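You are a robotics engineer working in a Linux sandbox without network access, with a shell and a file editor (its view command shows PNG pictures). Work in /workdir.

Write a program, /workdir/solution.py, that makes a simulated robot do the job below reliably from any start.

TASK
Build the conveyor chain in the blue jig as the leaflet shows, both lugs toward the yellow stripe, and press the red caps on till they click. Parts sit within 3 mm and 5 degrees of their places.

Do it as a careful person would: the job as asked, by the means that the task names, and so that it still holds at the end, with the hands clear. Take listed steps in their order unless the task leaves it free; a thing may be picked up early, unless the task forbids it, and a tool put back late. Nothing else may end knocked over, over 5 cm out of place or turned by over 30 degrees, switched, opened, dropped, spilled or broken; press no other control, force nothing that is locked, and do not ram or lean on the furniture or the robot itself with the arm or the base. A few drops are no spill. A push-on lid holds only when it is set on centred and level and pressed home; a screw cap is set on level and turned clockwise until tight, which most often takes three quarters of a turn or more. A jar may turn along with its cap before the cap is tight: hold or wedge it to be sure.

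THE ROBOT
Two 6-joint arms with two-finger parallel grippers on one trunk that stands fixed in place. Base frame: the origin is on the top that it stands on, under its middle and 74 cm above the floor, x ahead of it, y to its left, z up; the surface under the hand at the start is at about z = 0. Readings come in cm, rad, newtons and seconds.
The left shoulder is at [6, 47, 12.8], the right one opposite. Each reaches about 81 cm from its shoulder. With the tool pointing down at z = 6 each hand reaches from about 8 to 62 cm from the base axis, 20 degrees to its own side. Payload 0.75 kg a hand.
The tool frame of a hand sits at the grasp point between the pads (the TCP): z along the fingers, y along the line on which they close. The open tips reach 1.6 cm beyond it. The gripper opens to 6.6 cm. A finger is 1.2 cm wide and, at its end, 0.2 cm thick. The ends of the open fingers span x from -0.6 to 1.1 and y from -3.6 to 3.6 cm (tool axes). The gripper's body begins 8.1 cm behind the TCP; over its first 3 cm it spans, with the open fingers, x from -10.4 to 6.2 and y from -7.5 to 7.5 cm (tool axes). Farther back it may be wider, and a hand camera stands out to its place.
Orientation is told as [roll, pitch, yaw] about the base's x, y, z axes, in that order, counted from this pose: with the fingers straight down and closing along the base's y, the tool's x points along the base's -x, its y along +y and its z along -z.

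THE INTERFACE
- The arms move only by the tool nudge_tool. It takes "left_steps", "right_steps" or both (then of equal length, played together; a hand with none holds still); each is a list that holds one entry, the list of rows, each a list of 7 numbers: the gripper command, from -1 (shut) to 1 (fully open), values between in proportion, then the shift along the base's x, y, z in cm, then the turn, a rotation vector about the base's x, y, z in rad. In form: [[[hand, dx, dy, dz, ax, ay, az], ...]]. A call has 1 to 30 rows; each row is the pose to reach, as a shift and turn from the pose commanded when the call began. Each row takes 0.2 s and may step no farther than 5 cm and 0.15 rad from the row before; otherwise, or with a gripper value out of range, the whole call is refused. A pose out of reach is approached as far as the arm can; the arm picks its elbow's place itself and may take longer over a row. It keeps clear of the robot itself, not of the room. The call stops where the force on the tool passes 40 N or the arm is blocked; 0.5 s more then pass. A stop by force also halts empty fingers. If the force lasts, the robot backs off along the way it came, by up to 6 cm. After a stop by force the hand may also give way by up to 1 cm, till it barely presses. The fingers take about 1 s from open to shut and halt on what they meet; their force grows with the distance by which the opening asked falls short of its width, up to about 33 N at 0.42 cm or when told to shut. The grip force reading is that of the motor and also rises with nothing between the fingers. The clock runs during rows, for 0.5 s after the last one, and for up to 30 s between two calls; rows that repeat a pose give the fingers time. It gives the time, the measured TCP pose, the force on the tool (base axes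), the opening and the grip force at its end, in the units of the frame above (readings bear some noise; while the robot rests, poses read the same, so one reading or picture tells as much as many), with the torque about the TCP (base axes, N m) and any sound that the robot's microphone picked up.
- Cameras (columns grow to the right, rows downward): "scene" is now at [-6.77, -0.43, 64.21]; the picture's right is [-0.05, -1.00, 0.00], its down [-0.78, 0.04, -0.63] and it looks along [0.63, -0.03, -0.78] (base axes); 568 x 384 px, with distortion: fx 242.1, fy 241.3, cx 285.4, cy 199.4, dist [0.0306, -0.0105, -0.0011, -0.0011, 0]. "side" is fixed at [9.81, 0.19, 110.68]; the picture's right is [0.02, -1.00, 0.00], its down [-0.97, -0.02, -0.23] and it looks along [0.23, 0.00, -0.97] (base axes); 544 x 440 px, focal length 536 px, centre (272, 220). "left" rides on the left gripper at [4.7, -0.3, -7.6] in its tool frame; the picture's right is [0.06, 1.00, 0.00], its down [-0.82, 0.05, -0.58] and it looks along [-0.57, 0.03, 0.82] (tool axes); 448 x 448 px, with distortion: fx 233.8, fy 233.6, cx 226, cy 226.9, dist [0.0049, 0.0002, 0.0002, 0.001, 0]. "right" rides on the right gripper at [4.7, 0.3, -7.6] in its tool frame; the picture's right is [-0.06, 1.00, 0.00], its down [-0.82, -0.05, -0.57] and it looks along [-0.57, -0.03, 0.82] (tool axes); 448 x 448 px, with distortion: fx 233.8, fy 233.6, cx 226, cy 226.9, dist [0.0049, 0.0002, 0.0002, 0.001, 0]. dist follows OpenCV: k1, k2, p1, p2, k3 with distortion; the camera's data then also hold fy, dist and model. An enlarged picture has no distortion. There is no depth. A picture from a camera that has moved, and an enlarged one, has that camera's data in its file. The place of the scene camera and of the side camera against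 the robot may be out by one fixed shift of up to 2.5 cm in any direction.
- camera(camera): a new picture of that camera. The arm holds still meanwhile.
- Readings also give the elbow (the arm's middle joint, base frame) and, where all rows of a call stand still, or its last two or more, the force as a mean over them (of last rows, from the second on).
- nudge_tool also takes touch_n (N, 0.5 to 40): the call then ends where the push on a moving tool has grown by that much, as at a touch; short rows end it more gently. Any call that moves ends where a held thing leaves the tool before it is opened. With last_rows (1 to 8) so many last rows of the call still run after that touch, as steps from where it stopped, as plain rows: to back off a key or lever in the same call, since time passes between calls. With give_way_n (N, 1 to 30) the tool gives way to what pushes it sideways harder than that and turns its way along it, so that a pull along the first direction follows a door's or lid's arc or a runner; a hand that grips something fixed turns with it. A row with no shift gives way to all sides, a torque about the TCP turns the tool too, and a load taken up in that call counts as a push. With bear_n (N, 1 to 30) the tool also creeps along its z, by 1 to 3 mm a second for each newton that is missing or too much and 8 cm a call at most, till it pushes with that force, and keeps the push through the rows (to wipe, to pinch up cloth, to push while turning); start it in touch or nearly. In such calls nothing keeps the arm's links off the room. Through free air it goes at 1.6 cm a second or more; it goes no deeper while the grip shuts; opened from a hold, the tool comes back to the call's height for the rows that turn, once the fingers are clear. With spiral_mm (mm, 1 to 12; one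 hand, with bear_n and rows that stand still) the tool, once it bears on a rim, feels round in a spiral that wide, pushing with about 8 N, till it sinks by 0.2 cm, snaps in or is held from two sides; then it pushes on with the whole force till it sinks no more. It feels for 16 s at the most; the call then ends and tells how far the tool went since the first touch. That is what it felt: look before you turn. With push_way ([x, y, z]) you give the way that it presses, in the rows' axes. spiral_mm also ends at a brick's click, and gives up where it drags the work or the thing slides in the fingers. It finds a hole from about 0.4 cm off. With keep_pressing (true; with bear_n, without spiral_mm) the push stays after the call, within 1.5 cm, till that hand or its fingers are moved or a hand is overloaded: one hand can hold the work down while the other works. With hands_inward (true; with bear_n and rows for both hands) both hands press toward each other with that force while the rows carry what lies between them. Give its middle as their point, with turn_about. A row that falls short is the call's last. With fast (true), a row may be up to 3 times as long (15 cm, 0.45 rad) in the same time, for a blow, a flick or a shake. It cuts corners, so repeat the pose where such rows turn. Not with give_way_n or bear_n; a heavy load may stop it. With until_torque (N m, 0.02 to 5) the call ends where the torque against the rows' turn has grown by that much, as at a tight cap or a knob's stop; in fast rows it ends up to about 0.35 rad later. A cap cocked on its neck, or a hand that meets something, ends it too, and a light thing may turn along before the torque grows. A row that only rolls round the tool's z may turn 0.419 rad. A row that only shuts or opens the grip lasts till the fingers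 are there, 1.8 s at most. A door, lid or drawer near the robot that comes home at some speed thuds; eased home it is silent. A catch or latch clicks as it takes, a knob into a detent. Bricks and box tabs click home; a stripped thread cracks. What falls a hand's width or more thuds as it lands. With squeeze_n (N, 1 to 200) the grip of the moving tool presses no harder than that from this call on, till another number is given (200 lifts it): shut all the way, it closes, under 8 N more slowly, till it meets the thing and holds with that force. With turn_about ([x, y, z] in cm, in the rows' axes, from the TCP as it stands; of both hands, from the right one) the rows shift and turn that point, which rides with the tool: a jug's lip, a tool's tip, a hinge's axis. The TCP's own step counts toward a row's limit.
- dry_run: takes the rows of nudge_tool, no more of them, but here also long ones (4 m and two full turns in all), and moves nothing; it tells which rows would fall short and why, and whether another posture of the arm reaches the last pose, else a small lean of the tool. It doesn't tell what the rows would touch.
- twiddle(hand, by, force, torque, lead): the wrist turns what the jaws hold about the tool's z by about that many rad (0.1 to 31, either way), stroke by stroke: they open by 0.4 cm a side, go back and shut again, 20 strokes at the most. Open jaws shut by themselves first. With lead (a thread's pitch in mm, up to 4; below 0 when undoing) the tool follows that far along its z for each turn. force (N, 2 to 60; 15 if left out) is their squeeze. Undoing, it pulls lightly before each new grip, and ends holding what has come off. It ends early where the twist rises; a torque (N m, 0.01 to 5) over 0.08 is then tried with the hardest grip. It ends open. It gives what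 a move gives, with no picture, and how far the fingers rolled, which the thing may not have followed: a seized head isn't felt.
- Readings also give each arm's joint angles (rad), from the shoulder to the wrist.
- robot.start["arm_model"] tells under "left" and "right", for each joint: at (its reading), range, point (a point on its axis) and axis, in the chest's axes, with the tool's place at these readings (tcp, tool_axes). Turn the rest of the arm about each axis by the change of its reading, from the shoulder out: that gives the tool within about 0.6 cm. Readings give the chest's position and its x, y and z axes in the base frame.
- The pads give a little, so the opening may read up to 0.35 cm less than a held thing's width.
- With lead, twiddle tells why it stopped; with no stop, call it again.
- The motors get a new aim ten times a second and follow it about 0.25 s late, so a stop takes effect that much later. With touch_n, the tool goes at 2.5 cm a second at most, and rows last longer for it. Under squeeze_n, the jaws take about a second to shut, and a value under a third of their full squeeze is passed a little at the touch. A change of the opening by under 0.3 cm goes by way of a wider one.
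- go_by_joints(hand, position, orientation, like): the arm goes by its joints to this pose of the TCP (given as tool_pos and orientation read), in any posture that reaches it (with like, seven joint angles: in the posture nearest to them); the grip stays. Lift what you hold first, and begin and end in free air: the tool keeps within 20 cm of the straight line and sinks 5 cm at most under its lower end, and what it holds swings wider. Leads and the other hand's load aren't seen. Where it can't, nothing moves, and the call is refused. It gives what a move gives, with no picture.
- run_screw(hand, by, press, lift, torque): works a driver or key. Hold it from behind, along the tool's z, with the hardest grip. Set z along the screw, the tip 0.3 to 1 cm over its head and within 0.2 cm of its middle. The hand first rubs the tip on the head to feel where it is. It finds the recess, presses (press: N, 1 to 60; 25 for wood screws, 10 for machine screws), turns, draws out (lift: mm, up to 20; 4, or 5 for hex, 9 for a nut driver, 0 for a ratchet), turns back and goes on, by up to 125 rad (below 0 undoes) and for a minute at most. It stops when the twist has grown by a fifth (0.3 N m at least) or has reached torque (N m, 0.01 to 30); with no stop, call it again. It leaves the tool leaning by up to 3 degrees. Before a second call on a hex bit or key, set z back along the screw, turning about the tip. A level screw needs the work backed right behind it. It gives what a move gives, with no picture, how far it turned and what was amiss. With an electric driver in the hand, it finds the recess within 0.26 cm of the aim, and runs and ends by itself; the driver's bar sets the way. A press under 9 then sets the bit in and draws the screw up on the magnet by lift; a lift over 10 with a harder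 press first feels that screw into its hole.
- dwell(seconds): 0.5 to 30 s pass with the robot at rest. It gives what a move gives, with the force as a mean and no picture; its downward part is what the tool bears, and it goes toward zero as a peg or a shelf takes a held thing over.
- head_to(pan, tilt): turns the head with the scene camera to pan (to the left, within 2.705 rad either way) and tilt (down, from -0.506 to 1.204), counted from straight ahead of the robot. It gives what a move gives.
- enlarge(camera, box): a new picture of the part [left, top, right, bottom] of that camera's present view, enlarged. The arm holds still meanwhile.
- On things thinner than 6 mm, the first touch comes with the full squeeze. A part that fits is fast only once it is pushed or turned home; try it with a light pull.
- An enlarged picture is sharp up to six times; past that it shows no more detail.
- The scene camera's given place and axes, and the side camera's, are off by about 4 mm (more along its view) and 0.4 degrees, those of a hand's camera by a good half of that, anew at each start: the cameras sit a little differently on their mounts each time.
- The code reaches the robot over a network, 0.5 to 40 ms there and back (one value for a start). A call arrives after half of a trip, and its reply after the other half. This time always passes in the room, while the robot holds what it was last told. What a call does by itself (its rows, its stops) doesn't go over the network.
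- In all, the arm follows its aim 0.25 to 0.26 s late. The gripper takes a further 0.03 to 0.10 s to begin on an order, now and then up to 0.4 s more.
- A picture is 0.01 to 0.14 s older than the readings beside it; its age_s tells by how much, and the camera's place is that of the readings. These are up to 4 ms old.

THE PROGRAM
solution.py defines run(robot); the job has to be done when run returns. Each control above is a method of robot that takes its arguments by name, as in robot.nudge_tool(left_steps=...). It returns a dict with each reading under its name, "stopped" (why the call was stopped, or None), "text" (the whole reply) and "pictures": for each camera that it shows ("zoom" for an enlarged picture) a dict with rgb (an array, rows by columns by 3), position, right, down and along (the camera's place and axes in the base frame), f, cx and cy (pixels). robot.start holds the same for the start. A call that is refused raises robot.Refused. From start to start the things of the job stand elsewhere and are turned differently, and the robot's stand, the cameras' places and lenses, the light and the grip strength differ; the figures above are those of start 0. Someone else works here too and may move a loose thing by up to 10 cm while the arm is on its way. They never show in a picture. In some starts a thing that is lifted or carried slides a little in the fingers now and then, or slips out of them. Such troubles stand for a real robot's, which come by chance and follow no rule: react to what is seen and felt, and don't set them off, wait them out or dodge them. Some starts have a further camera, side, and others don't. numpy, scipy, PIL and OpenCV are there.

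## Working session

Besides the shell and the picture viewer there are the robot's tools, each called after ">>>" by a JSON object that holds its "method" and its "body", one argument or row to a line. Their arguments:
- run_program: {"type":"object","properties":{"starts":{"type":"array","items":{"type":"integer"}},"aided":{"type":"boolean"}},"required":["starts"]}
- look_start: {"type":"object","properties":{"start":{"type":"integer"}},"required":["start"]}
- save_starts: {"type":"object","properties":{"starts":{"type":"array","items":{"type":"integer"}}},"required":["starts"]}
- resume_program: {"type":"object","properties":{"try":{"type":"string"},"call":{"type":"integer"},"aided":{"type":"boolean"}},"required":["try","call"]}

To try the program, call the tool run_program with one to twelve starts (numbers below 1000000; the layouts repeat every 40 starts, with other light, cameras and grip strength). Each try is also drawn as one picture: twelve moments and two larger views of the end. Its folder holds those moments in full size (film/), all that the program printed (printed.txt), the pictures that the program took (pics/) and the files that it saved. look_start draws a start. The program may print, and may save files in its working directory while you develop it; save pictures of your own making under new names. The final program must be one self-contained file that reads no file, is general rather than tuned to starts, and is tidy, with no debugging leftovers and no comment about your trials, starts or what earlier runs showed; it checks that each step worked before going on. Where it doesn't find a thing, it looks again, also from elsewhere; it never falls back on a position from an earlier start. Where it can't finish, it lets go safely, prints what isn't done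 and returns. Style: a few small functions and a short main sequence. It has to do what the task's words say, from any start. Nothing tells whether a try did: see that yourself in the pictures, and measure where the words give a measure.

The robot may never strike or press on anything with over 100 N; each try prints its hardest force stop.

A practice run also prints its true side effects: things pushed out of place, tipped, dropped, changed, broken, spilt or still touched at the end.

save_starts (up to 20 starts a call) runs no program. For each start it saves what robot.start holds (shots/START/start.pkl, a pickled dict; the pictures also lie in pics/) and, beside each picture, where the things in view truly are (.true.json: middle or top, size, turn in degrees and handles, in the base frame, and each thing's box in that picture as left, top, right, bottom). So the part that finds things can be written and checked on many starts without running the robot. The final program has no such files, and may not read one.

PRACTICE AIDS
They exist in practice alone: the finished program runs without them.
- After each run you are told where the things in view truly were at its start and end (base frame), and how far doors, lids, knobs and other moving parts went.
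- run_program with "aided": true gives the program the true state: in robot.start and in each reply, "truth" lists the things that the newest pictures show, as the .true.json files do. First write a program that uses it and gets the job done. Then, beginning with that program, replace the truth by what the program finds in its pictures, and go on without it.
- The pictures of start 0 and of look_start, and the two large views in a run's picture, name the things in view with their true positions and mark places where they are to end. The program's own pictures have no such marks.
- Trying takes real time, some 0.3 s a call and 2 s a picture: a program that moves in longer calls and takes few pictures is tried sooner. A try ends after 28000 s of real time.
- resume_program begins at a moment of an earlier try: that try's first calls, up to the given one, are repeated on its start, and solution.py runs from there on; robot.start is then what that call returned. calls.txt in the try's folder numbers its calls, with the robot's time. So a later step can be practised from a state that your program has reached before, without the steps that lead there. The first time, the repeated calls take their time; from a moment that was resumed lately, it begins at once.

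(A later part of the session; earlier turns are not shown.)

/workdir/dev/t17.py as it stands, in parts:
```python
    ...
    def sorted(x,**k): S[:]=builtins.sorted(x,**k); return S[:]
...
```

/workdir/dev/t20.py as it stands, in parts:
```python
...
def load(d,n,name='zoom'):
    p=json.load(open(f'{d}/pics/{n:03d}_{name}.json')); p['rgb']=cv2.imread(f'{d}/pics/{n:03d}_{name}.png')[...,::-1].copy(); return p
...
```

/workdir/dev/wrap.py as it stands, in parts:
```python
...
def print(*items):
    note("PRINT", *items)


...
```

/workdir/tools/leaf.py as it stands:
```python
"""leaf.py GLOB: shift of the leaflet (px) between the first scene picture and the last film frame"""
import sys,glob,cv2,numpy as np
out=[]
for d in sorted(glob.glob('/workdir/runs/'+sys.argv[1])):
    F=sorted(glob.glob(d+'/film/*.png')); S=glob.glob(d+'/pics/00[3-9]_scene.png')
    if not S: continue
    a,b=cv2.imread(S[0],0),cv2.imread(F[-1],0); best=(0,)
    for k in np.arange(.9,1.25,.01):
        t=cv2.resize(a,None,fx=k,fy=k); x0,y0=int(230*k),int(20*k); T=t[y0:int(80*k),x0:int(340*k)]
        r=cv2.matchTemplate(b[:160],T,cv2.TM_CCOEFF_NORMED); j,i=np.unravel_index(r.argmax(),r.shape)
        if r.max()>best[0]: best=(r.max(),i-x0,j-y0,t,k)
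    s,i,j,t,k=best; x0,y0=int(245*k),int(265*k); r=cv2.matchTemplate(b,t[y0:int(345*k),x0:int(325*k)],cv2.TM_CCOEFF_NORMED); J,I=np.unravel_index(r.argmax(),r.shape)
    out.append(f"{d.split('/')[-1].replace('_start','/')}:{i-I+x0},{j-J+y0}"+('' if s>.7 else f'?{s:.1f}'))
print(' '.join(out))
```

>>> {"method": "run_program", "body": {
  "starts": [30,31,32,33,34,35,36,37,38,39]
}}

```text
start 30: the program ran to its end; ended at 1180 s after 763 calls; force stops 0; side effects: none; picture: runs/027_start30/film.png
truly, at the start (base frame, cm): pin link middle [26.3, 2.2, 2.3], turned 94.0 degrees; lug plate middle [52.2, -41.7, 1.4], turned -119.0 degrees; pin link middle [15.1, 10.2, 2.3], turned 48.0 degrees; lug plate middle [26.5, -24.4, 1.4], turned 77.0 degrees; bush link middle [13.3, 28.1, 1.4], turned -24.0 degrees; inner plate middle [32.6, 39.3, 1.6], turned -110.0 degrees; bush link middle [48.0, 11.5, 1.4], turned 94.0 degrees; inner plate middle [38.2, 37.2, 1.6], turned -113.0 degrees; bush link middle [44.0, -9.2, 1.4], turned 64.0 degrees; inner plate middle [43.7, 35.0, 1.6], turned -110.0 degrees; chain roller middle [44.9, -0.1, 0.9], turned -57.0 degrees; chain roller middle [48.3, -30.3, 0.9], turned -114.0 degrees; chain roller middle [69.7, -23.5, 0.9], turned 73.0 degrees; chain roller middle [14.1, -6.4, 0.9], turned -97.0 degrees; chain roller middle [21.0, -10.0, 0.9], turned 139.0 degrees; chain roller middle [44.7, -44.0, 0.9], turned -1.0 degrees
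truly, at the end (base frame, cm): pin link middle [36.5, -2.3, 3.8], turned 90.0 degrees; lug plate middle [37.0, -2.3, 6.0], turned -89.0 degrees; pin link middle [36.4, 10.2, 3.8], turned -90.0 degrees; lug plate middle [37.0, 10.3, 6.0], turned -90.0 degrees; bush link middle [36.5, 16.6, 3.2], turned 90.0 degrees; inner plate middle [36.5, 16.6, 4.4], turned 90.0 degrees; bush link middle [36.5, 4.0, 3.3], turned 90.0 degrees; inner plate middle [36.5, 3.9, 4.4], turned -90.0 degrees; bush link middle [36.5, -8.6, 3.2], turned 90.0 degrees; inner plate middle [36.6, -8.6, 4.4], turned 90.0 degrees; chain roller middle [36.5, 19.7, 3.2], turned 163.0 degrees; chain roller middle [36.6, -5.5, 3.2], turned -115.0 degrees; chain roller middle [36.5, 0.8, 3.2], turned 59.0 degrees; chain roller middle [36.5, 13.4, 3.2], turned 114.0 degrees; chain roller middle [36.5, 7.1, 3.2], turned 156.0 degrees; chain roller middle [36.5, -11.7, 3.2], turned 164.0 degrees
Looking again, as the inner plate slipped out of the fingers.
The chain is built; 4 clicks of caps were heard.

start 31: the program ran to its end; ended at 1197 s after 762 calls; force stops 0; side effects: none; picture: runs/027_start31/film.png
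truly, at the start (base frame, cm): pin link middle [19.9, 19.3, 2.3], turned -3.0 degrees; lug plate middle [13.8, -3.1, 1.4], turned -71.0 degrees; pin link middle [20.6, 12.6, 2.3], turned 5.0 degrees; lug plate middle [45.9, -44.9, 1.4], turned -11.0 degrees; bush link middle [57.1, 34.8, 1.4], turned -60.0 degrees; inner plate middle [29.1, 31.9, 1.6], turned -56.0 degrees; bush link middle [46.0, 13.4, 1.4], turned -73.0 degrees; inner plate middle [34.1, 35.1, 1.6], turned -59.0 degrees; bush link middle [43.3, -4.0, 1.4], turned 70.0 degrees; inner plate middle [39.2, 38.4, 1.6], turned -56.0 degrees; chain roller middle [21.7, -16.1, 0.9], turned -157.0 degrees; chain roller middle [45.4, -16.4, 0.9], turned -43.0 degrees; chain roller middle [39.7, -32.6, 0.9], turned -115.0 degrees; chain roller middle [55.3, -31.7, 0.9], turned 40.0 degrees; chain roller middle [28.4, -33.7, 0.9], turned 169.0 degrees; chain roller middle [57.6, -24.9, 0.9], turned -123.0 degrees
truly, at the end (base frame, cm): pin link middle [36.5, 10.3, 3.8], turned 91.0 degrees; lug plate middle [37.0, 10.3, 6.0], turned -90.0 degrees; pin link middle [36.4, -2.3, 3.8], turned -90.0 degrees; lug plate middle [37.0, -2.4, 6.0], turned -90.0 degrees; bush link middle [36.5, 16.6, 3.2], turned -90.0 degrees; inner plate middle [36.4, -8.6, 4.4], turned 90.0 degrees; bush link middle [36.5, 4.0, 3.3], turned -91.0 degrees; inner plate middle [36.5, 4.0, 4.4], turned 89.0 degrees; bush link middle [36.4, -8.6, 3.2], turned -89.0 degrees; inner plate middle [36.5, 16.7, 4.4], turned 90.0 degrees; chain roller middle [36.4, 19.8, 3.2], turned -82.0 degrees; chain roller middle [36.4, 13.5, 3.2], turned -88.0 degrees; chain roller middle [36.4, -5.5, 3.2], turned 20.0 degrees; chain roller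 middle [36.4, 0.8, 3.2], turned 145.0 degrees; chain roller middle [36.4, -11.8, 3.2], turned -151.0 degrees; chain roller middle [36.5, 7.1, 3.2], turned -141.0 degrees
The chain is built; 4 clicks of caps were heard.

start 32: the program ran to its end; ended at 1056 s after 690 calls; force stops 0; side effects: none; picture: runs/027_start32/film.png
truly, at the start (base frame, cm): pin link middle [13.4, -15.0, 2.3], turned 38.0 degrees; lug plate middle [8.1, -28.2, 1.4], turned 24.0 degrees; pin link middle [37.4, 36.9, 2.3], turned 76.0 degrees; lug plate middle [25.5, -30.6, 1.4], turned -104.0 degrees; bush link middle [26.9, 8.8, 1.4], turned 85.0 degrees; inner plate middle [12.6, 32.6, 1.6], turned -88.0 degrees; bush link middle [7.6, 20.5, 1.4], turned 0.0 degrees; inner plate middle [18.6, 32.7, 1.6], turned -91.0 degrees; bush link middle [42.7, -25.8, 1.4], turned -70.0 degrees; inner plate middle [24.6, 32.9, 1.6], turned -88.0 degrees; chain roller middle [20.5, -41.0, 0.9], turned -86.0 degrees; chain roller middle [34.3, -17.7, 0.9], turned -60.0 degrees; chain roller middle [26.9, -5.5, 0.9], turned 85.0 degrees; chain roller middle [33.0, -8.7, 0.9], turned -151.0 degrees; chain roller middle [49.9, -28.5, 0.9], turned -127.0 degrees; chain roller middle [40.6, -37.9, 0.9], turned -91.0 degrees
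truly, at the end (base frame, cm): pin link middle [21.5, -2.2, 3.8], turned -89.0 degrees; lug plate middle [22.0, 10.3, 6.0], turned -90.0 degrees; pin link middle [21.5, 10.3, 3.8], turned 90.0 degrees; lug plate middle [22.0, -2.3, 6.0], turned -90.0 degrees; bush link middle [21.5, 4.1, 3.3], turned -91.0 degrees; inner plate middle [21.5, -8.6, 4.4], turned 89.0 degrees; bush link middle [21.5, 16.6, 3.2], turned 90.0 degrees; inner plate middle [21.5, 4.1, 4.4], turned -91.0 degrees; bush link middle [21.5, -8.6, 3.2], turned -91.0 degrees; inner plate middle [21.5, 16.6, 4.4], turned -90.0 degrees; chain roller middle [21.5, -11.8, 3.2], turned -30.0 degrees; chain roller middle [21.5, 7.3, 3.2], turned -31.0 degrees; chain roller middle [21.5, 19.8, 3.2], turned 10.0 degrees; chain roller middle [21.5, 13.5, 3.2], turned 59.0 degrees; chain roller middle [21.5, 1.0, 3.2], turned -84.0 degrees; chain roller middle [21.6, -5.5, 3.2], turned 58.0 degrees
Looking again, as the bush link is not seen where it should be.
The chain is built; 4 clicks of caps were heard.

start 33: the program ran to its end; ended at 1349 s after 841 calls; force stops 0; side effects: none; picture: runs/027_start33/film.png
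truly, at the start (base frame, cm): pin link middle [15.8, 4.7, 2.3], turned -147.0 degrees; lug plate middle [44.4, -31.1, 1.4], turned 110.0 degrees; pin link middle [5.9, 21.8, 2.3], turned -94.0 degrees; lug plate middle [18.7, -17.1, 1.4], turned -94.0 degrees; bush link middle [30.2, 29.5, 1.4], turned -61.0 degrees; inner plate middle [45.5, 35.4, 1.6], turned -87.0 degrees; bush link middle [44.6, 2.2, 1.4], turned 46.0 degrees; inner plate middle [51.5, 35.7, 1.6], turned -90.0 degrees; bush link middle [29.6, 13.9, 1.4], turned 76.0 degrees; inner plate middle [57.5, 35.9, 1.6], turned -87.0 degrees; chain roller middle [21.7, -4.8, 0.9], turned -148.0 degrees; chain roller middle [26.8, -14.7, 0.9], turned 128.0 degrees; chain roller middle [22.1, -36.8, 0.9], turned 176.0 degrees; chain roller middle [26.8, 5.0, 0.9], turned 73.0 degrees; chain roller middle [61.3, -39.1, 0.9], turned 64.0 degrees; chain roller middle [54.7, -35.3, 0.9], turned 81.0 degrees
truly, at the end (base frame, cm): pin link middle [36.5, -2.3, 3.8], turned 90.0 degrees; lug plate middle [37.0, -2.3, 6.0], turned -90.0 degrees; pin link middle [36.5, 10.4, 3.8], turned -90.0 degrees; lug plate middle [37.0, 10.4, 6.0], turned -90.0 degrees; bush link middle [36.5, 16.6, 3.2], turned 90.0 degrees; inner plate middle [36.6, -8.5, 4.4], turned 90.0 degrees; bush link middle [36.5, -8.6, 3.2], turned 90.0 degrees; inner plate middle [36.5, 4.1, 4.4], turned 90.0 degrees; bush link middle [36.5, 4.0, 3.3], turned -90.0 degrees; inner plate middle [36.5, 16.7, 4.4], turned -90.0 degrees; chain roller middle [36.6, 13.5, 3.2], turned 78.0 degrees; chain roller middle [36.5, 7.2, 3.2], turned -125.0 degrees; chain roller middle [36.5, -5.4, 3.2], turned 53.0 degrees; chain roller middle [36.4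, 19.8, 3.2], turned -47.0 degrees; chain roller middle [36.5, -11.8, 3.2], turned 155.0 degrees; chain roller middle [36.5, 0.9, 3.2], turned 127.0 degrees
Looking again, as the pin link is not seen where it should be.
The chain is built; 4 clicks of caps were heard.

start 34: the program ran to its end; ended at 1239 s after 789 calls; force stops 0; side effects: none; picture: runs/027_start34/film.png
truly, at the start (base frame, cm): pin link middle [26.5, -3.3, 2.3], turned 89.0 degrees; lug plate middle [27.5, -30.1, 1.4], turned -27.0 degrees; pin link middle [24.3, 46.4, 2.3], turned 22.0 degrees; lug plate middle [44.4, -47.5, 1.4], turned -33.0 degrees; bush link middle [47.3, 16.5, 1.4], turned 49.0 degrees; inner plate middle [39.6, 34.1, 1.6], turned -102.0 degrees; bush link middle [44.8, 4.3, 1.4], turned -168.0 degrees; inner plate middle [45.4, 32.7, 1.6], turned -105.0 degrees; bush link middle [46.5, -3.9, 1.4], turned 166.0 degrees; inner plate middle [51.3, 31.4, 1.6], turned -102.0 degrees; chain roller middle [44.3, -10.6, 0.9], turned -166.0 degrees; chain roller middle [20.2, -19.1, 0.9], turned 41.0 degrees; chain roller middle [35.2, -19.2, 0.9], turned -57.0 degrees; chain roller middle [25.2, 5.3, 0.9], turned 88.0 degrees; chain roller middle [61.2, -31.5, 0.9], turned -103.0 degrees; chain roller middle [48.7, -23.4, 0.9], turned -62.0 degrees
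truly, at the end (base frame, cm): pin link middle [36.5, -2.2, 3.8], turned -89.0 degrees; lug plate middle [37.0, 10.4, 6.0], turned -91.0 degrees; pin link middle [36.5, 10.4, 3.8], turned -91.0 degrees; lug plate middle [37.0, -2.2, 6.0], turned -90.0 degrees; bush link middle [36.5, 16.6, 3.2], turned 90.0 degrees; inner plate middle [36.5, 16.7, 4.4], turned 90.0 degrees; bush link middle [36.5, 4.0, 3.3], turned -90.0 degrees; inner plate middle [36.5, 4.0, 4.4], turned -90.0 degrees; bush link middle [36.5, -8.6, 3.2], turned -90.0 degrees; inner plate middle [36.5, -8.5, 4.4], turned -90.0 degrees; chain roller middle [36.6, 13.5, 3.2], turned 119.0 degrees; chain roller middle [36.5, 7.2, 3.2], turned -168.0 degrees; chain roller middle [36.5, 0.9, 3.2], turned 155.0 degrees; chain roller middle [36.5, 19.8, 3.2], turned 149.0 degrees; chain roller middle [36.5, -11.7, 3.2], turned 2.0 degrees; chain roller middle [36.5, -5.4, 3.2], turned 87.0 degrees
The chain is built; 4 clicks of caps were heard.

start 35: the program ran to its end; ended at 1352 s after 837 calls; force stops 0; side effects: none; picture: runs/027_start35/film.png
truly, at the start (base frame, cm): pin link middle [27.3, 4.7, 2.3], turned -171.0 degrees; lug plate middle [43.7, -29.0, 1.4], turned 124.0 degrees; pin link middle [23.2, 12.9, 2.3], turned -151.0 degrees; lug plate middle [12.5, -9.7, 1.4], turned -127.0 degrees; bush link middle [48.0, 16.2, 1.4], turned -48.0 degrees; inner plate middle [46.3, 34.1, 1.6], turned -59.0 degrees; bush link middle [29.6, 39.0, 1.4], turned 175.0 degrees; inner plate middle [51.5, 37.1, 1.6], turned -62.0 degrees; bush link middle [49.3, 3.8, 1.4], turned 104.0 degrees; inner plate middle [56.7, 40.1, 1.6], turned -59.0 degrees; chain roller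 middle [42.2, 0.7, 0.9], turned 88.0 degrees; chain roller middle [24.7, -18.6, 0.9], turned -22.0 degrees; chain roller middle [44.3, -40.8, 0.9], turned -107.0 degrees; chain roller middle [58.2, -35.1, 0.9], turned -138.0 degrees; chain roller middle [43.9, -19.2, 0.9], turned 166.0 degrees; chain roller middle [36.8, -40.6, 0.9], turned 163.0 degrees
truly, at the end (base frame, cm): pin link middle [36.4, -2.3, 3.8], turned -90.0 degrees; lug plate middle [37.0, -2.3, 6.0], turned -89.0 degrees; pin link middle [36.5, 10.4, 3.8], turned -90.0 degrees; lug plate middle [37.0, 10.4, 6.0], turned -90.0 degrees; bush link middle [36.4, 4.1, 3.3], turned -91.0 degrees; inner plate middle [36.4, -8.6, 4.4], turned 90.0 degrees; bush link middle [36.5, 16.6, 3.2], turned -90.0 degrees; inner plate middle [36.4, 4.1, 4.4], turned -91.0 degrees; bush link middle [36.4, -8.6, 3.2], turned -89.0 degrees; inner plate middle [36.5, 16.7, 4.4], turned -90.0 degrees; chain roller middle [36.5, 19.8, 3.2], turned 27.0 degrees; chain roller middle [36.5, 13.5, 3.2], turned -38.0 degrees; chain roller middle [36.5, -11.8, 3.2], turned -77.0 degrees; chain roller middle [36.4, 0.9, 3.2], turned -29.0 degrees; chain roller middle [36.5, 7.2, 3.2], turned -57.0 degrees; chain roller middle [36.4, -5.5, 3.2], turned 178.0 degrees
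Looking again, as the inner plate slipped out of the fingers.
The chain is built; 4 clicks of caps were heard.

start 36: the program ran to its end; ended at 1177 s after 719 calls; force stops 0; side effects: none; picture: runs/027_start36/film.png
truly, at the start (base frame, cm): pin link middle [21.6, 3.8, 2.3], turned 27.0 degrees; lug plate middle [24.4, -33.5, 1.4], turned 93.0 degrees; pin link middle [24.2, 30.7, 2.3], turned -85.0 degrees; lug plate middle [33.3, -23.5, 1.4], turned -87.0 degrees; bush link middle [22.5, 15.7, 1.4], turned -122.0 degrees; inner plate middle [34.7, 37.6, 1.6], turned -87.0 degrees; bush link middle [50.5, 7.6, 1.4], turned -94.0 degrees; inner plate middle [40.7, 37.8, 1.6], turned -90.0 degrees; bush link middle [41.0, 25.7, 1.4], turned 136.0 degrees; inner plate middle [46.7, 38.0, 1.6], turned -87.0 degrees; chain roller middle [48.3, -12.2, 0.9], turned 46.0 degrees; chain roller middle [20.2, -23.9, 0.9], turned -12.0 degrees; chain roller middle [58.6, -23.7, 0.9], turned 100.0 degrees; chain roller middle [43.7, -25.6, 0.9], turned -46.0 degrees; chain roller middle [43.6, 6.4, 0.9], turned -152.0 degrees; chain roller middle [52.3, -28.8, 0.9], turned -11.0 degrees
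truly, at the end (base frame, cm): pin link middle [36.5, -2.3, 3.8], turned 90.0 degrees; lug plate middle [37.0, -2.3, 6.0], turned -90.0 degrees; pin link middle [36.4, 10.4, 3.8], turned -90.0 degrees; lug plate middle [36.9, 10.3, 6.0], turned -90.0 degrees; bush link middle [36.5, 4.0, 3.3], turned 90.0 degrees; inner plate middle [36.5, -8.6, 4.4], turned -90.0 degrees; bush link middle [36.5, -8.6, 3.2], turned -90.0 degrees; inner plate middle [36.4, 4.1, 4.4], turned -90.0 degrees; bush link middle [36.5, 16.6, 3.2], turned 90.0 degrees; inner plate middle [36.5, 16.6, 4.4], turned -91.0 degrees; chain roller middle [36.4, 13.5, 3.2], turned 58.0 degrees; chain roller middle [36.5, 7.2, 3.2], turned 140.0 degrees; chain roller middle [36.5, 0.9, 3.2], turned 148.0 degrees; chain roller middle [36.5, -5.5, 3.2], turned 74.0 degrees; chain roller middle [36.6, 19.8, 3.2], turned -140.0 degrees; chain roller middle [36.5, -11.8, 3.2], turned -115.0 degrees
The chain is built; 4 clicks of caps were heard.

start 37: the program ran to its end; ended at 1077 s after 686 calls; force stops 0; side effects: none; picture: runs/027_start37/film.png
truly, at the start (base frame, cm): pin link middle [18.1, 23.1, 2.3], turned 47.0 degrees; lug plate middle [23.6, -24.0, 1.4], turned 64.0 degrees; pin link middle [24.9, 37.2, 2.3], turned 159.0 degrees; lug plate middle [16.9, -1.2, 1.4], turned 12.0 degrees; bush link middle [39.3, 16.9, 1.4], turned -96.0 degrees; inner plate middle [36.0, 30.7, 1.6], turned -109.0 degrees; bush link middle [39.5, 0.4, 1.4], turned -62.0 degrees; inner plate middle [41.6, 28.7, 1.6], turned -112.0 degrees; bush link middle [40.1, -14.2, 1.4], turned 169.0 degrees; inner plate middle [47.3, 26.7, 1.6], turned -109.0 degrees; chain roller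 middle [48.5, -44.9, 0.9], turned -176.0 degrees; chain roller middle [35.7, -26.3, 0.9], turned -71.0 degrees; chain roller middle [48.9, -34.2, 0.9], turned 18.0 degrees; chain roller middle [22.9, -40.2, 0.9], turned 108.0 degrees; chain roller middle [13.5, -15.2, 0.9], turned -80.0 degrees; chain roller middle [1.4, -26.7, 0.9], turned -125.0 degrees
truly, at the end (base frame, cm): pin link middle [31.4, -7.3, 3.8], turned 90.0 degrees; lug plate middle [31.9, -7.3, 6.0], turned -90.0 degrees; pin link middle [31.5, 5.4, 3.8], turned -91.0 degrees; lug plate middle [32.0, 5.3, 6.0], turned -91.0 degrees; bush link middle [31.5, 11.6, 3.2], turned 90.0 degrees; inner plate middle [31.6, 11.7, 4.4], turned 90.0 degrees; bush link middle [31.4, -1.0, 3.3], turned -90.0 degrees; inner plate middle [31.5, -1.0, 4.4], turned -90.0 degrees; bush link middle [31.5, -13.6, 3.2], turned -90.0 degrees; inner plate middle [31.4, -13.6, 4.4], turned 90.0 degrees; chain roller middle [31.5, -16.8, 3.2], turned 20.0 degrees; chain roller middle [31.5, 8.5, 3.2], turned 154.0 degrees; chain roller middle [31.4, -4.1, 3.2], turned 108.0 degrees; chain roller middle [31.4, -10.5, 3.2], turned 168.0 degrees; chain roller middle [31.5, 14.8, 3.2], turned -170.0 degrees; chain roller middle [31.4, 2.2, 3.2], turned 40.0 degrees
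Looking again, as the bush link is not seen where it should be.
The chain is built; 4 clicks of caps were heard.

start 38: the program ran to its end; ended at 1016 s after 640 calls; force stops 0; side effects: none; picture: runs/027_start38/film.png
truly, at the start (base frame, cm): pin link middle [10.0, 17.6, 2.3], turned 79.0 degrees; lug plate middle [23.7, 5.7, 1.4], turned 66.0 degrees; pin link middle [14.3, 35.5, 2.3], turned -164.0 degrees; lug plate middle [36.0, -49.1, 1.4], turned -120.0 degrees; bush link middle [38.0, 23.3, 1.4], turned 128.0 degrees; inner plate middle [30.9, 34.3, 1.6], turned -62.0 degrees; bush link middle [41.5, 1.8, 1.4], turned 139.0 degrees; inner plate middle [36.2, 37.0, 1.6], turned -65.0 degrees; bush link middle [14.0, -1.2, 1.4], turned 80.0 degrees; inner plate middle [41.5, 39.7, 1.6], turned -62.0 degrees; chain roller middle [18.7, -16.3, 0.9], turned -17.0 degrees; chain roller middle [38.7, -18.4, 0.9], turned 101.0 degrees; chain roller middle [41.5, -6.2, 0.9], turned 154.0 degrees; chain roller middle [9.8, -20.1, 0.9], turned 101.0 degrees; chain roller middle [44.9, -19.6, 0.9], turned -119.0 degrees; chain roller middle [32.3, -22.3, 0.9], turned -135.0 degrees
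truly, at the end (base frame, cm): pin link middle [31.5, -2.2, 3.8], turned -90.0 degrees; lug plate middle [32.0, 10.3, 6.0], turned -90.0 degrees; pin link middle [31.5, 10.3, 3.8], turned -90.0 degrees; lug plate middle [32.1, -2.2, 6.0], turned -89.0 degrees; bush link middle [31.5, 16.6, 3.2], turned -90.0 degrees; inner plate middle [31.6, -8.5, 4.4], turned 90.0 degrees; bush link middle [31.5, 4.0, 3.3], turned 90.0 degrees; inner plate middle [31.5, 4.0, 4.4], turned -90.0 degrees; bush link middle [31.5, -8.6, 3.2], turned -90.0 degrees; inner plate middle [31.4, 16.6, 4.4], turned -90.0 degrees; chain roller middle [31.5, 13.4, 3.2], turned -137.0 degrees; chain roller middle [31.5, 7.2, 3.2], turned -65.0 degrees; chain roller middle [31.5, 19.7, 3.2], turned -132.0 degrees; chain roller middle [31.6, -5.4, 3.2], turned 115.0 degrees; chain roller middle [31.5, 0.9, 3.2], turned -29.0 degrees; chain roller middle [31.6, -11.7, 3.2], turned 179.0 degrees
Looking again, as the inner plate slipped out of the fingers.
The chain is built; 4 clicks of caps were heard.

start 39: the program ran to its end; ended at 1269 s after 803 calls; force stops 0; side effects: none; picture: runs/027_start39/film.png
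truly, at the start (base frame, cm): pin link middle [18.7, 4.2, 2.3], turned -141.0 degrees; lug plate middle [26.1, -21.7, 1.4], turned 89.0 degrees; pin link middle [8.9, 15.4, 2.3], turned -116.0 degrees; lug plate middle [65.9, -28.9, 1.4], turned -150.0 degrees; bush link middle [55.8, 34.9, 1.4], turned 44.0 degrees; inner plate middle [34.0, 41.9, 1.6], turned -126.0 degrees; bush link middle [20.7, 13.5, 1.4], turned -161.0 degrees; inner plate middle [38.8, 38.3, 1.6], turned -129.0 degrees; bush link middle [47.1, 4.6, 1.4], turned 30.0 degrees; inner plate middle [43.6, 34.7, 1.6], turned -126.0 degrees; chain roller middle [42.9, -15.1, 0.9], turned 128.0 degrees; chain roller middle [26.6, 1.8, 0.9], turned -97.0 degrees; chain roller middle [31.5, -38.8, 0.9], turned 41.0 degrees; chain roller middle [56.0, -39.2, 0.9], turned 142.0 degrees; chain roller middle [17.1, -3.4, 0.9], turned 10.0 degrees; chain roller middle [44.1, -36.6, 0.9], turned -39.0 degrees
truly, at the end (base frame, cm): pin link middle [36.5, -2.3, 3.8], turned -90.0 degrees; lug plate middle [37.0, 10.3, 6.0], turned -90.0 degrees; pin link middle [36.5, 10.3, 3.8], turned -90.0 degrees; lug plate middle [37.1, -2.2, 6.0], turned -90.0 degrees; bush link middle [36.5, 16.6, 3.2], turned 90.0 degrees; inner plate middle [36.4, 16.6, 4.4], turned -90.0 degrees; bush link middle [36.5, 4.1, 3.3], turned 90.0 degrees; inner plate middle [36.5, 4.1, 4.4], turned 90.0 degrees; bush link middle [36.5, -8.6, 3.2], turned 90.0 degrees; inner plate middle [36.5, -8.6, 4.4], turned -90.0 degrees; chain roller middle [36.5, 7.3, 3.2], turned 37.0 degrees; chain roller middle [36.4, 19.8, 3.2], turned 158.0 degrees; chain roller middle [36.5, -5.4, 3.2], turned -50.0 degrees; chain roller middle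 [36.5, -11.8, 3.2], turned -173.0 degrees; chain roller middle [36.4, 13.5, 3.2], turned -96.0 degrees; chain roller middle [36.6, 1.0, 3.2], turned -129.0 degrees
The chain is built; 4 clicks of caps were heard.
```

```bash
cd /workdir; python tools/leaf.py '027_start*'; python - <<'E'
import cv2,glob,numpy as np
T=[]
for d in sorted(glob.glob('runs/027_start*')):
    a=cv2.imread(sorted(glob.glob(d+'/film/*.png'))[-1])[80:250,170:440]
    a=cv2.resize(a,None,fx=1.2,fy=1.2,interpolation=cv2.INTER_CUBIC)
    cv2.putText(a,d.split('start')[1],(4,18),0,.6,(0,255,255),2); T.append(a)
T+=[0*a]*2
cv2.imwrite('view/a.png',np.vstack([np.hstack(T[i:i+4]) for i in (0,4,8)]))
E
for r in 025_start22 025_start27 027_start30 027_start35 027_start38; do n=$(grep head_to runs/$r/calls.txt | tail -1 | cut -d' ' -f1); echo -n "$r: "; awk -v n=$n '$1>n-15 && $1<=n {printf "%s%.1f ", substr($4,1,1), $2-p} {p=$2}' runs/$r/calls.txt; echo; done; grep -h "slipped out" runs/01[2-79]_start*/printed.txt runs/020_start*/printed.txt runs/02[4-7]_start*/printed.txt | sort | uniq -c; grep -h "TROUBLE.*slipped" runs/01[2-79]_start*/out.txt runs/020_start*/out.txt | sed 's/.*TROUBLE//' | sort | uniq -c
```

```text
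027/30:-6,-25?0.5 027/31:0,0 027/32:0,-1 027/33:0,-1 027/34:0,-1 027/35:0,0 027/36:0,-1 027/37:0,-1 027/38:0,-1 027/39:0,0
025_start22: n3.6 n1.6 e0.0 n2.0 n1.5 e0.0 n1.6 n1.5 n1.4 n0.9 n2.3 d1.5 n1.1 n3.6 h1.0 
025_start27: n4.0 n1.6 e0.0 n2.1 n1.5 e0.0 n1.7 n1.3 n0.9 n2.7 d1.5 n1.2 n4.3 n3.9 h1.1 
027_start30: e0.0 e0.1 e0.0 h7.1 c0.0 e0.1 e0.0 e0.0 e0.1 e0.0 e0.0 e0.1 e0.0 e0.0 h7.2 
027_start35: n5.5 n1.6 e0.0 n2.1 n1.5 e0.0 n1.6 n1.6 n1.3 n1.0 n2.2 d1.6 n1.1 n3.1 h1.0 
027_start38: n2.4 n3.2 n1.6 e0.0 n2.1 n1.6 e0.0 n1.7 n1.3 n1.0 n2.6 d1.5 n1.2 n2.9 h1.0 
      5 Looking again, as the inner plate slipped out of the fingers.
      1 Looking again, as the roller slipped out of the fingers.
      3  the bush link slipped out of the fingers
      3  the inner plate slipped out of the fingers
```

View /workdir/view/a.png

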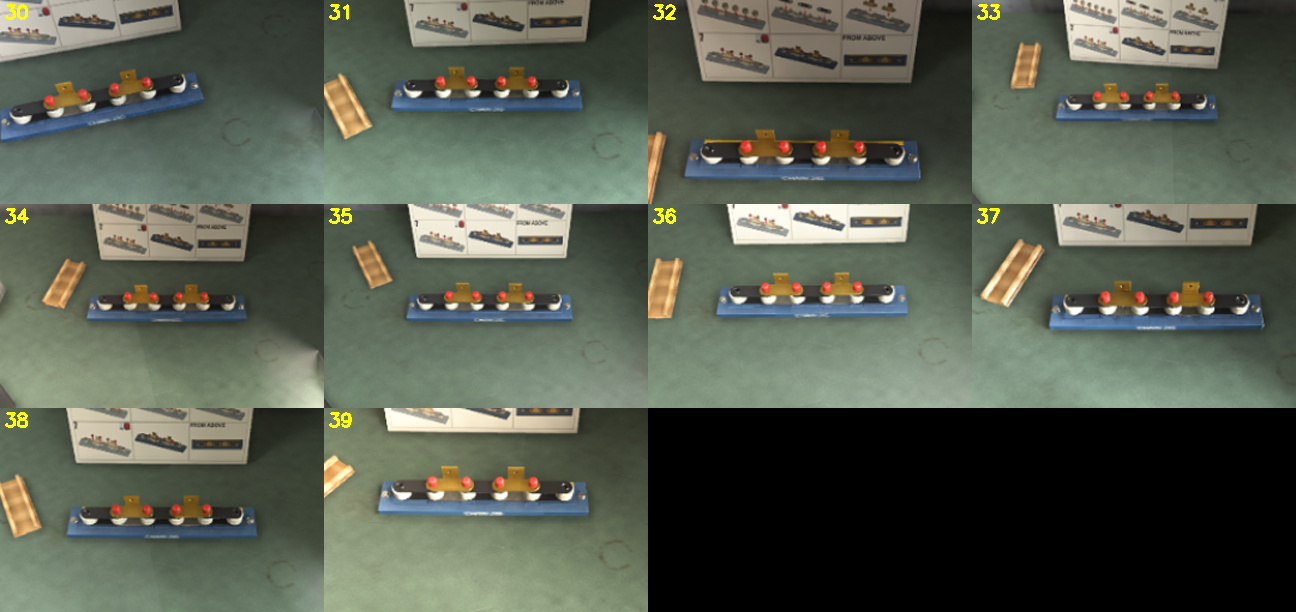

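```bash
cd /workdir && python - <<'E'
import glob,json,os,cv2,numpy as np
T=[]
num=lambda f:int(os.path.basename(f).split('_')[0])
for r in '025_start22 025_start27 027_start30 027_start35 027_start38'.split():
    d=f'runs/{r}/pics/'; sc=max(map(num,glob.glob(d+'*_scene.png')))
    Z=[z for z in sorted(map(num,glob.glob(d+'*_zoom.png'))) if z>sc]
    J={z:json.load(open(d+f'{z:03d}_zoom.json')) for z in Z}
    Z=[z for z in Z if J[z]['position'][2]<40 and J[z]['f']>300]
    a=cv2.resize(cv2.imread(d+f'{Z[0]:03d}_zoom.png'),(250,250),interpolation=cv2.INTER_AREA)
    print(r,[(z,[round(v) for v in J[z]['position']]) for z in Z[:5]])
    cv2.putText(a,r[-2:],(4,18),0,.6,(0,255,255),2); T.append(a)
F=sorted(glob.glob('runs/027_start30/film/*.png'))
row=np.hstack([cv2.imread(f)[:260,:625] for f in (F[1],F[-1])])
cv2.imwrite('view/a.png',np.vstack([np.hstack(T),row]))
E
```

```text
025_start22 [(521, [27, -14, 18]), (522, [27, -14, 18]), (526, [16, -4, 20]), (529, [22, -1, 15]), (532, [21, -1, 10])]
025_start27 [(517, [37, -14, 17]), (518, [37, -14, 17]), (521, [14, 4, 20]), (525, [13, 0, 15]), (528, [13, 1, 10])]
027_start30 [(544, [38, -5, 18]), (545, [38, -5, 18]), (550, [39, 41, 17]), (553, [39, 41, 12]), (560, [35, 8, 16])]
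027_start35 [(601, [36, 12, 17]), (602, [36, 12, 17]), (605, [58, 36, 19]), (608, [58, 36, 16]), (611, [58, 36, 12])]
027_start38 [(495, [32, 12, 17]), (496, [32, 12, 17]), (499, [44, 37, 20]), (502, [42, 36, 17]), (505, [43, 36, 12])]
```

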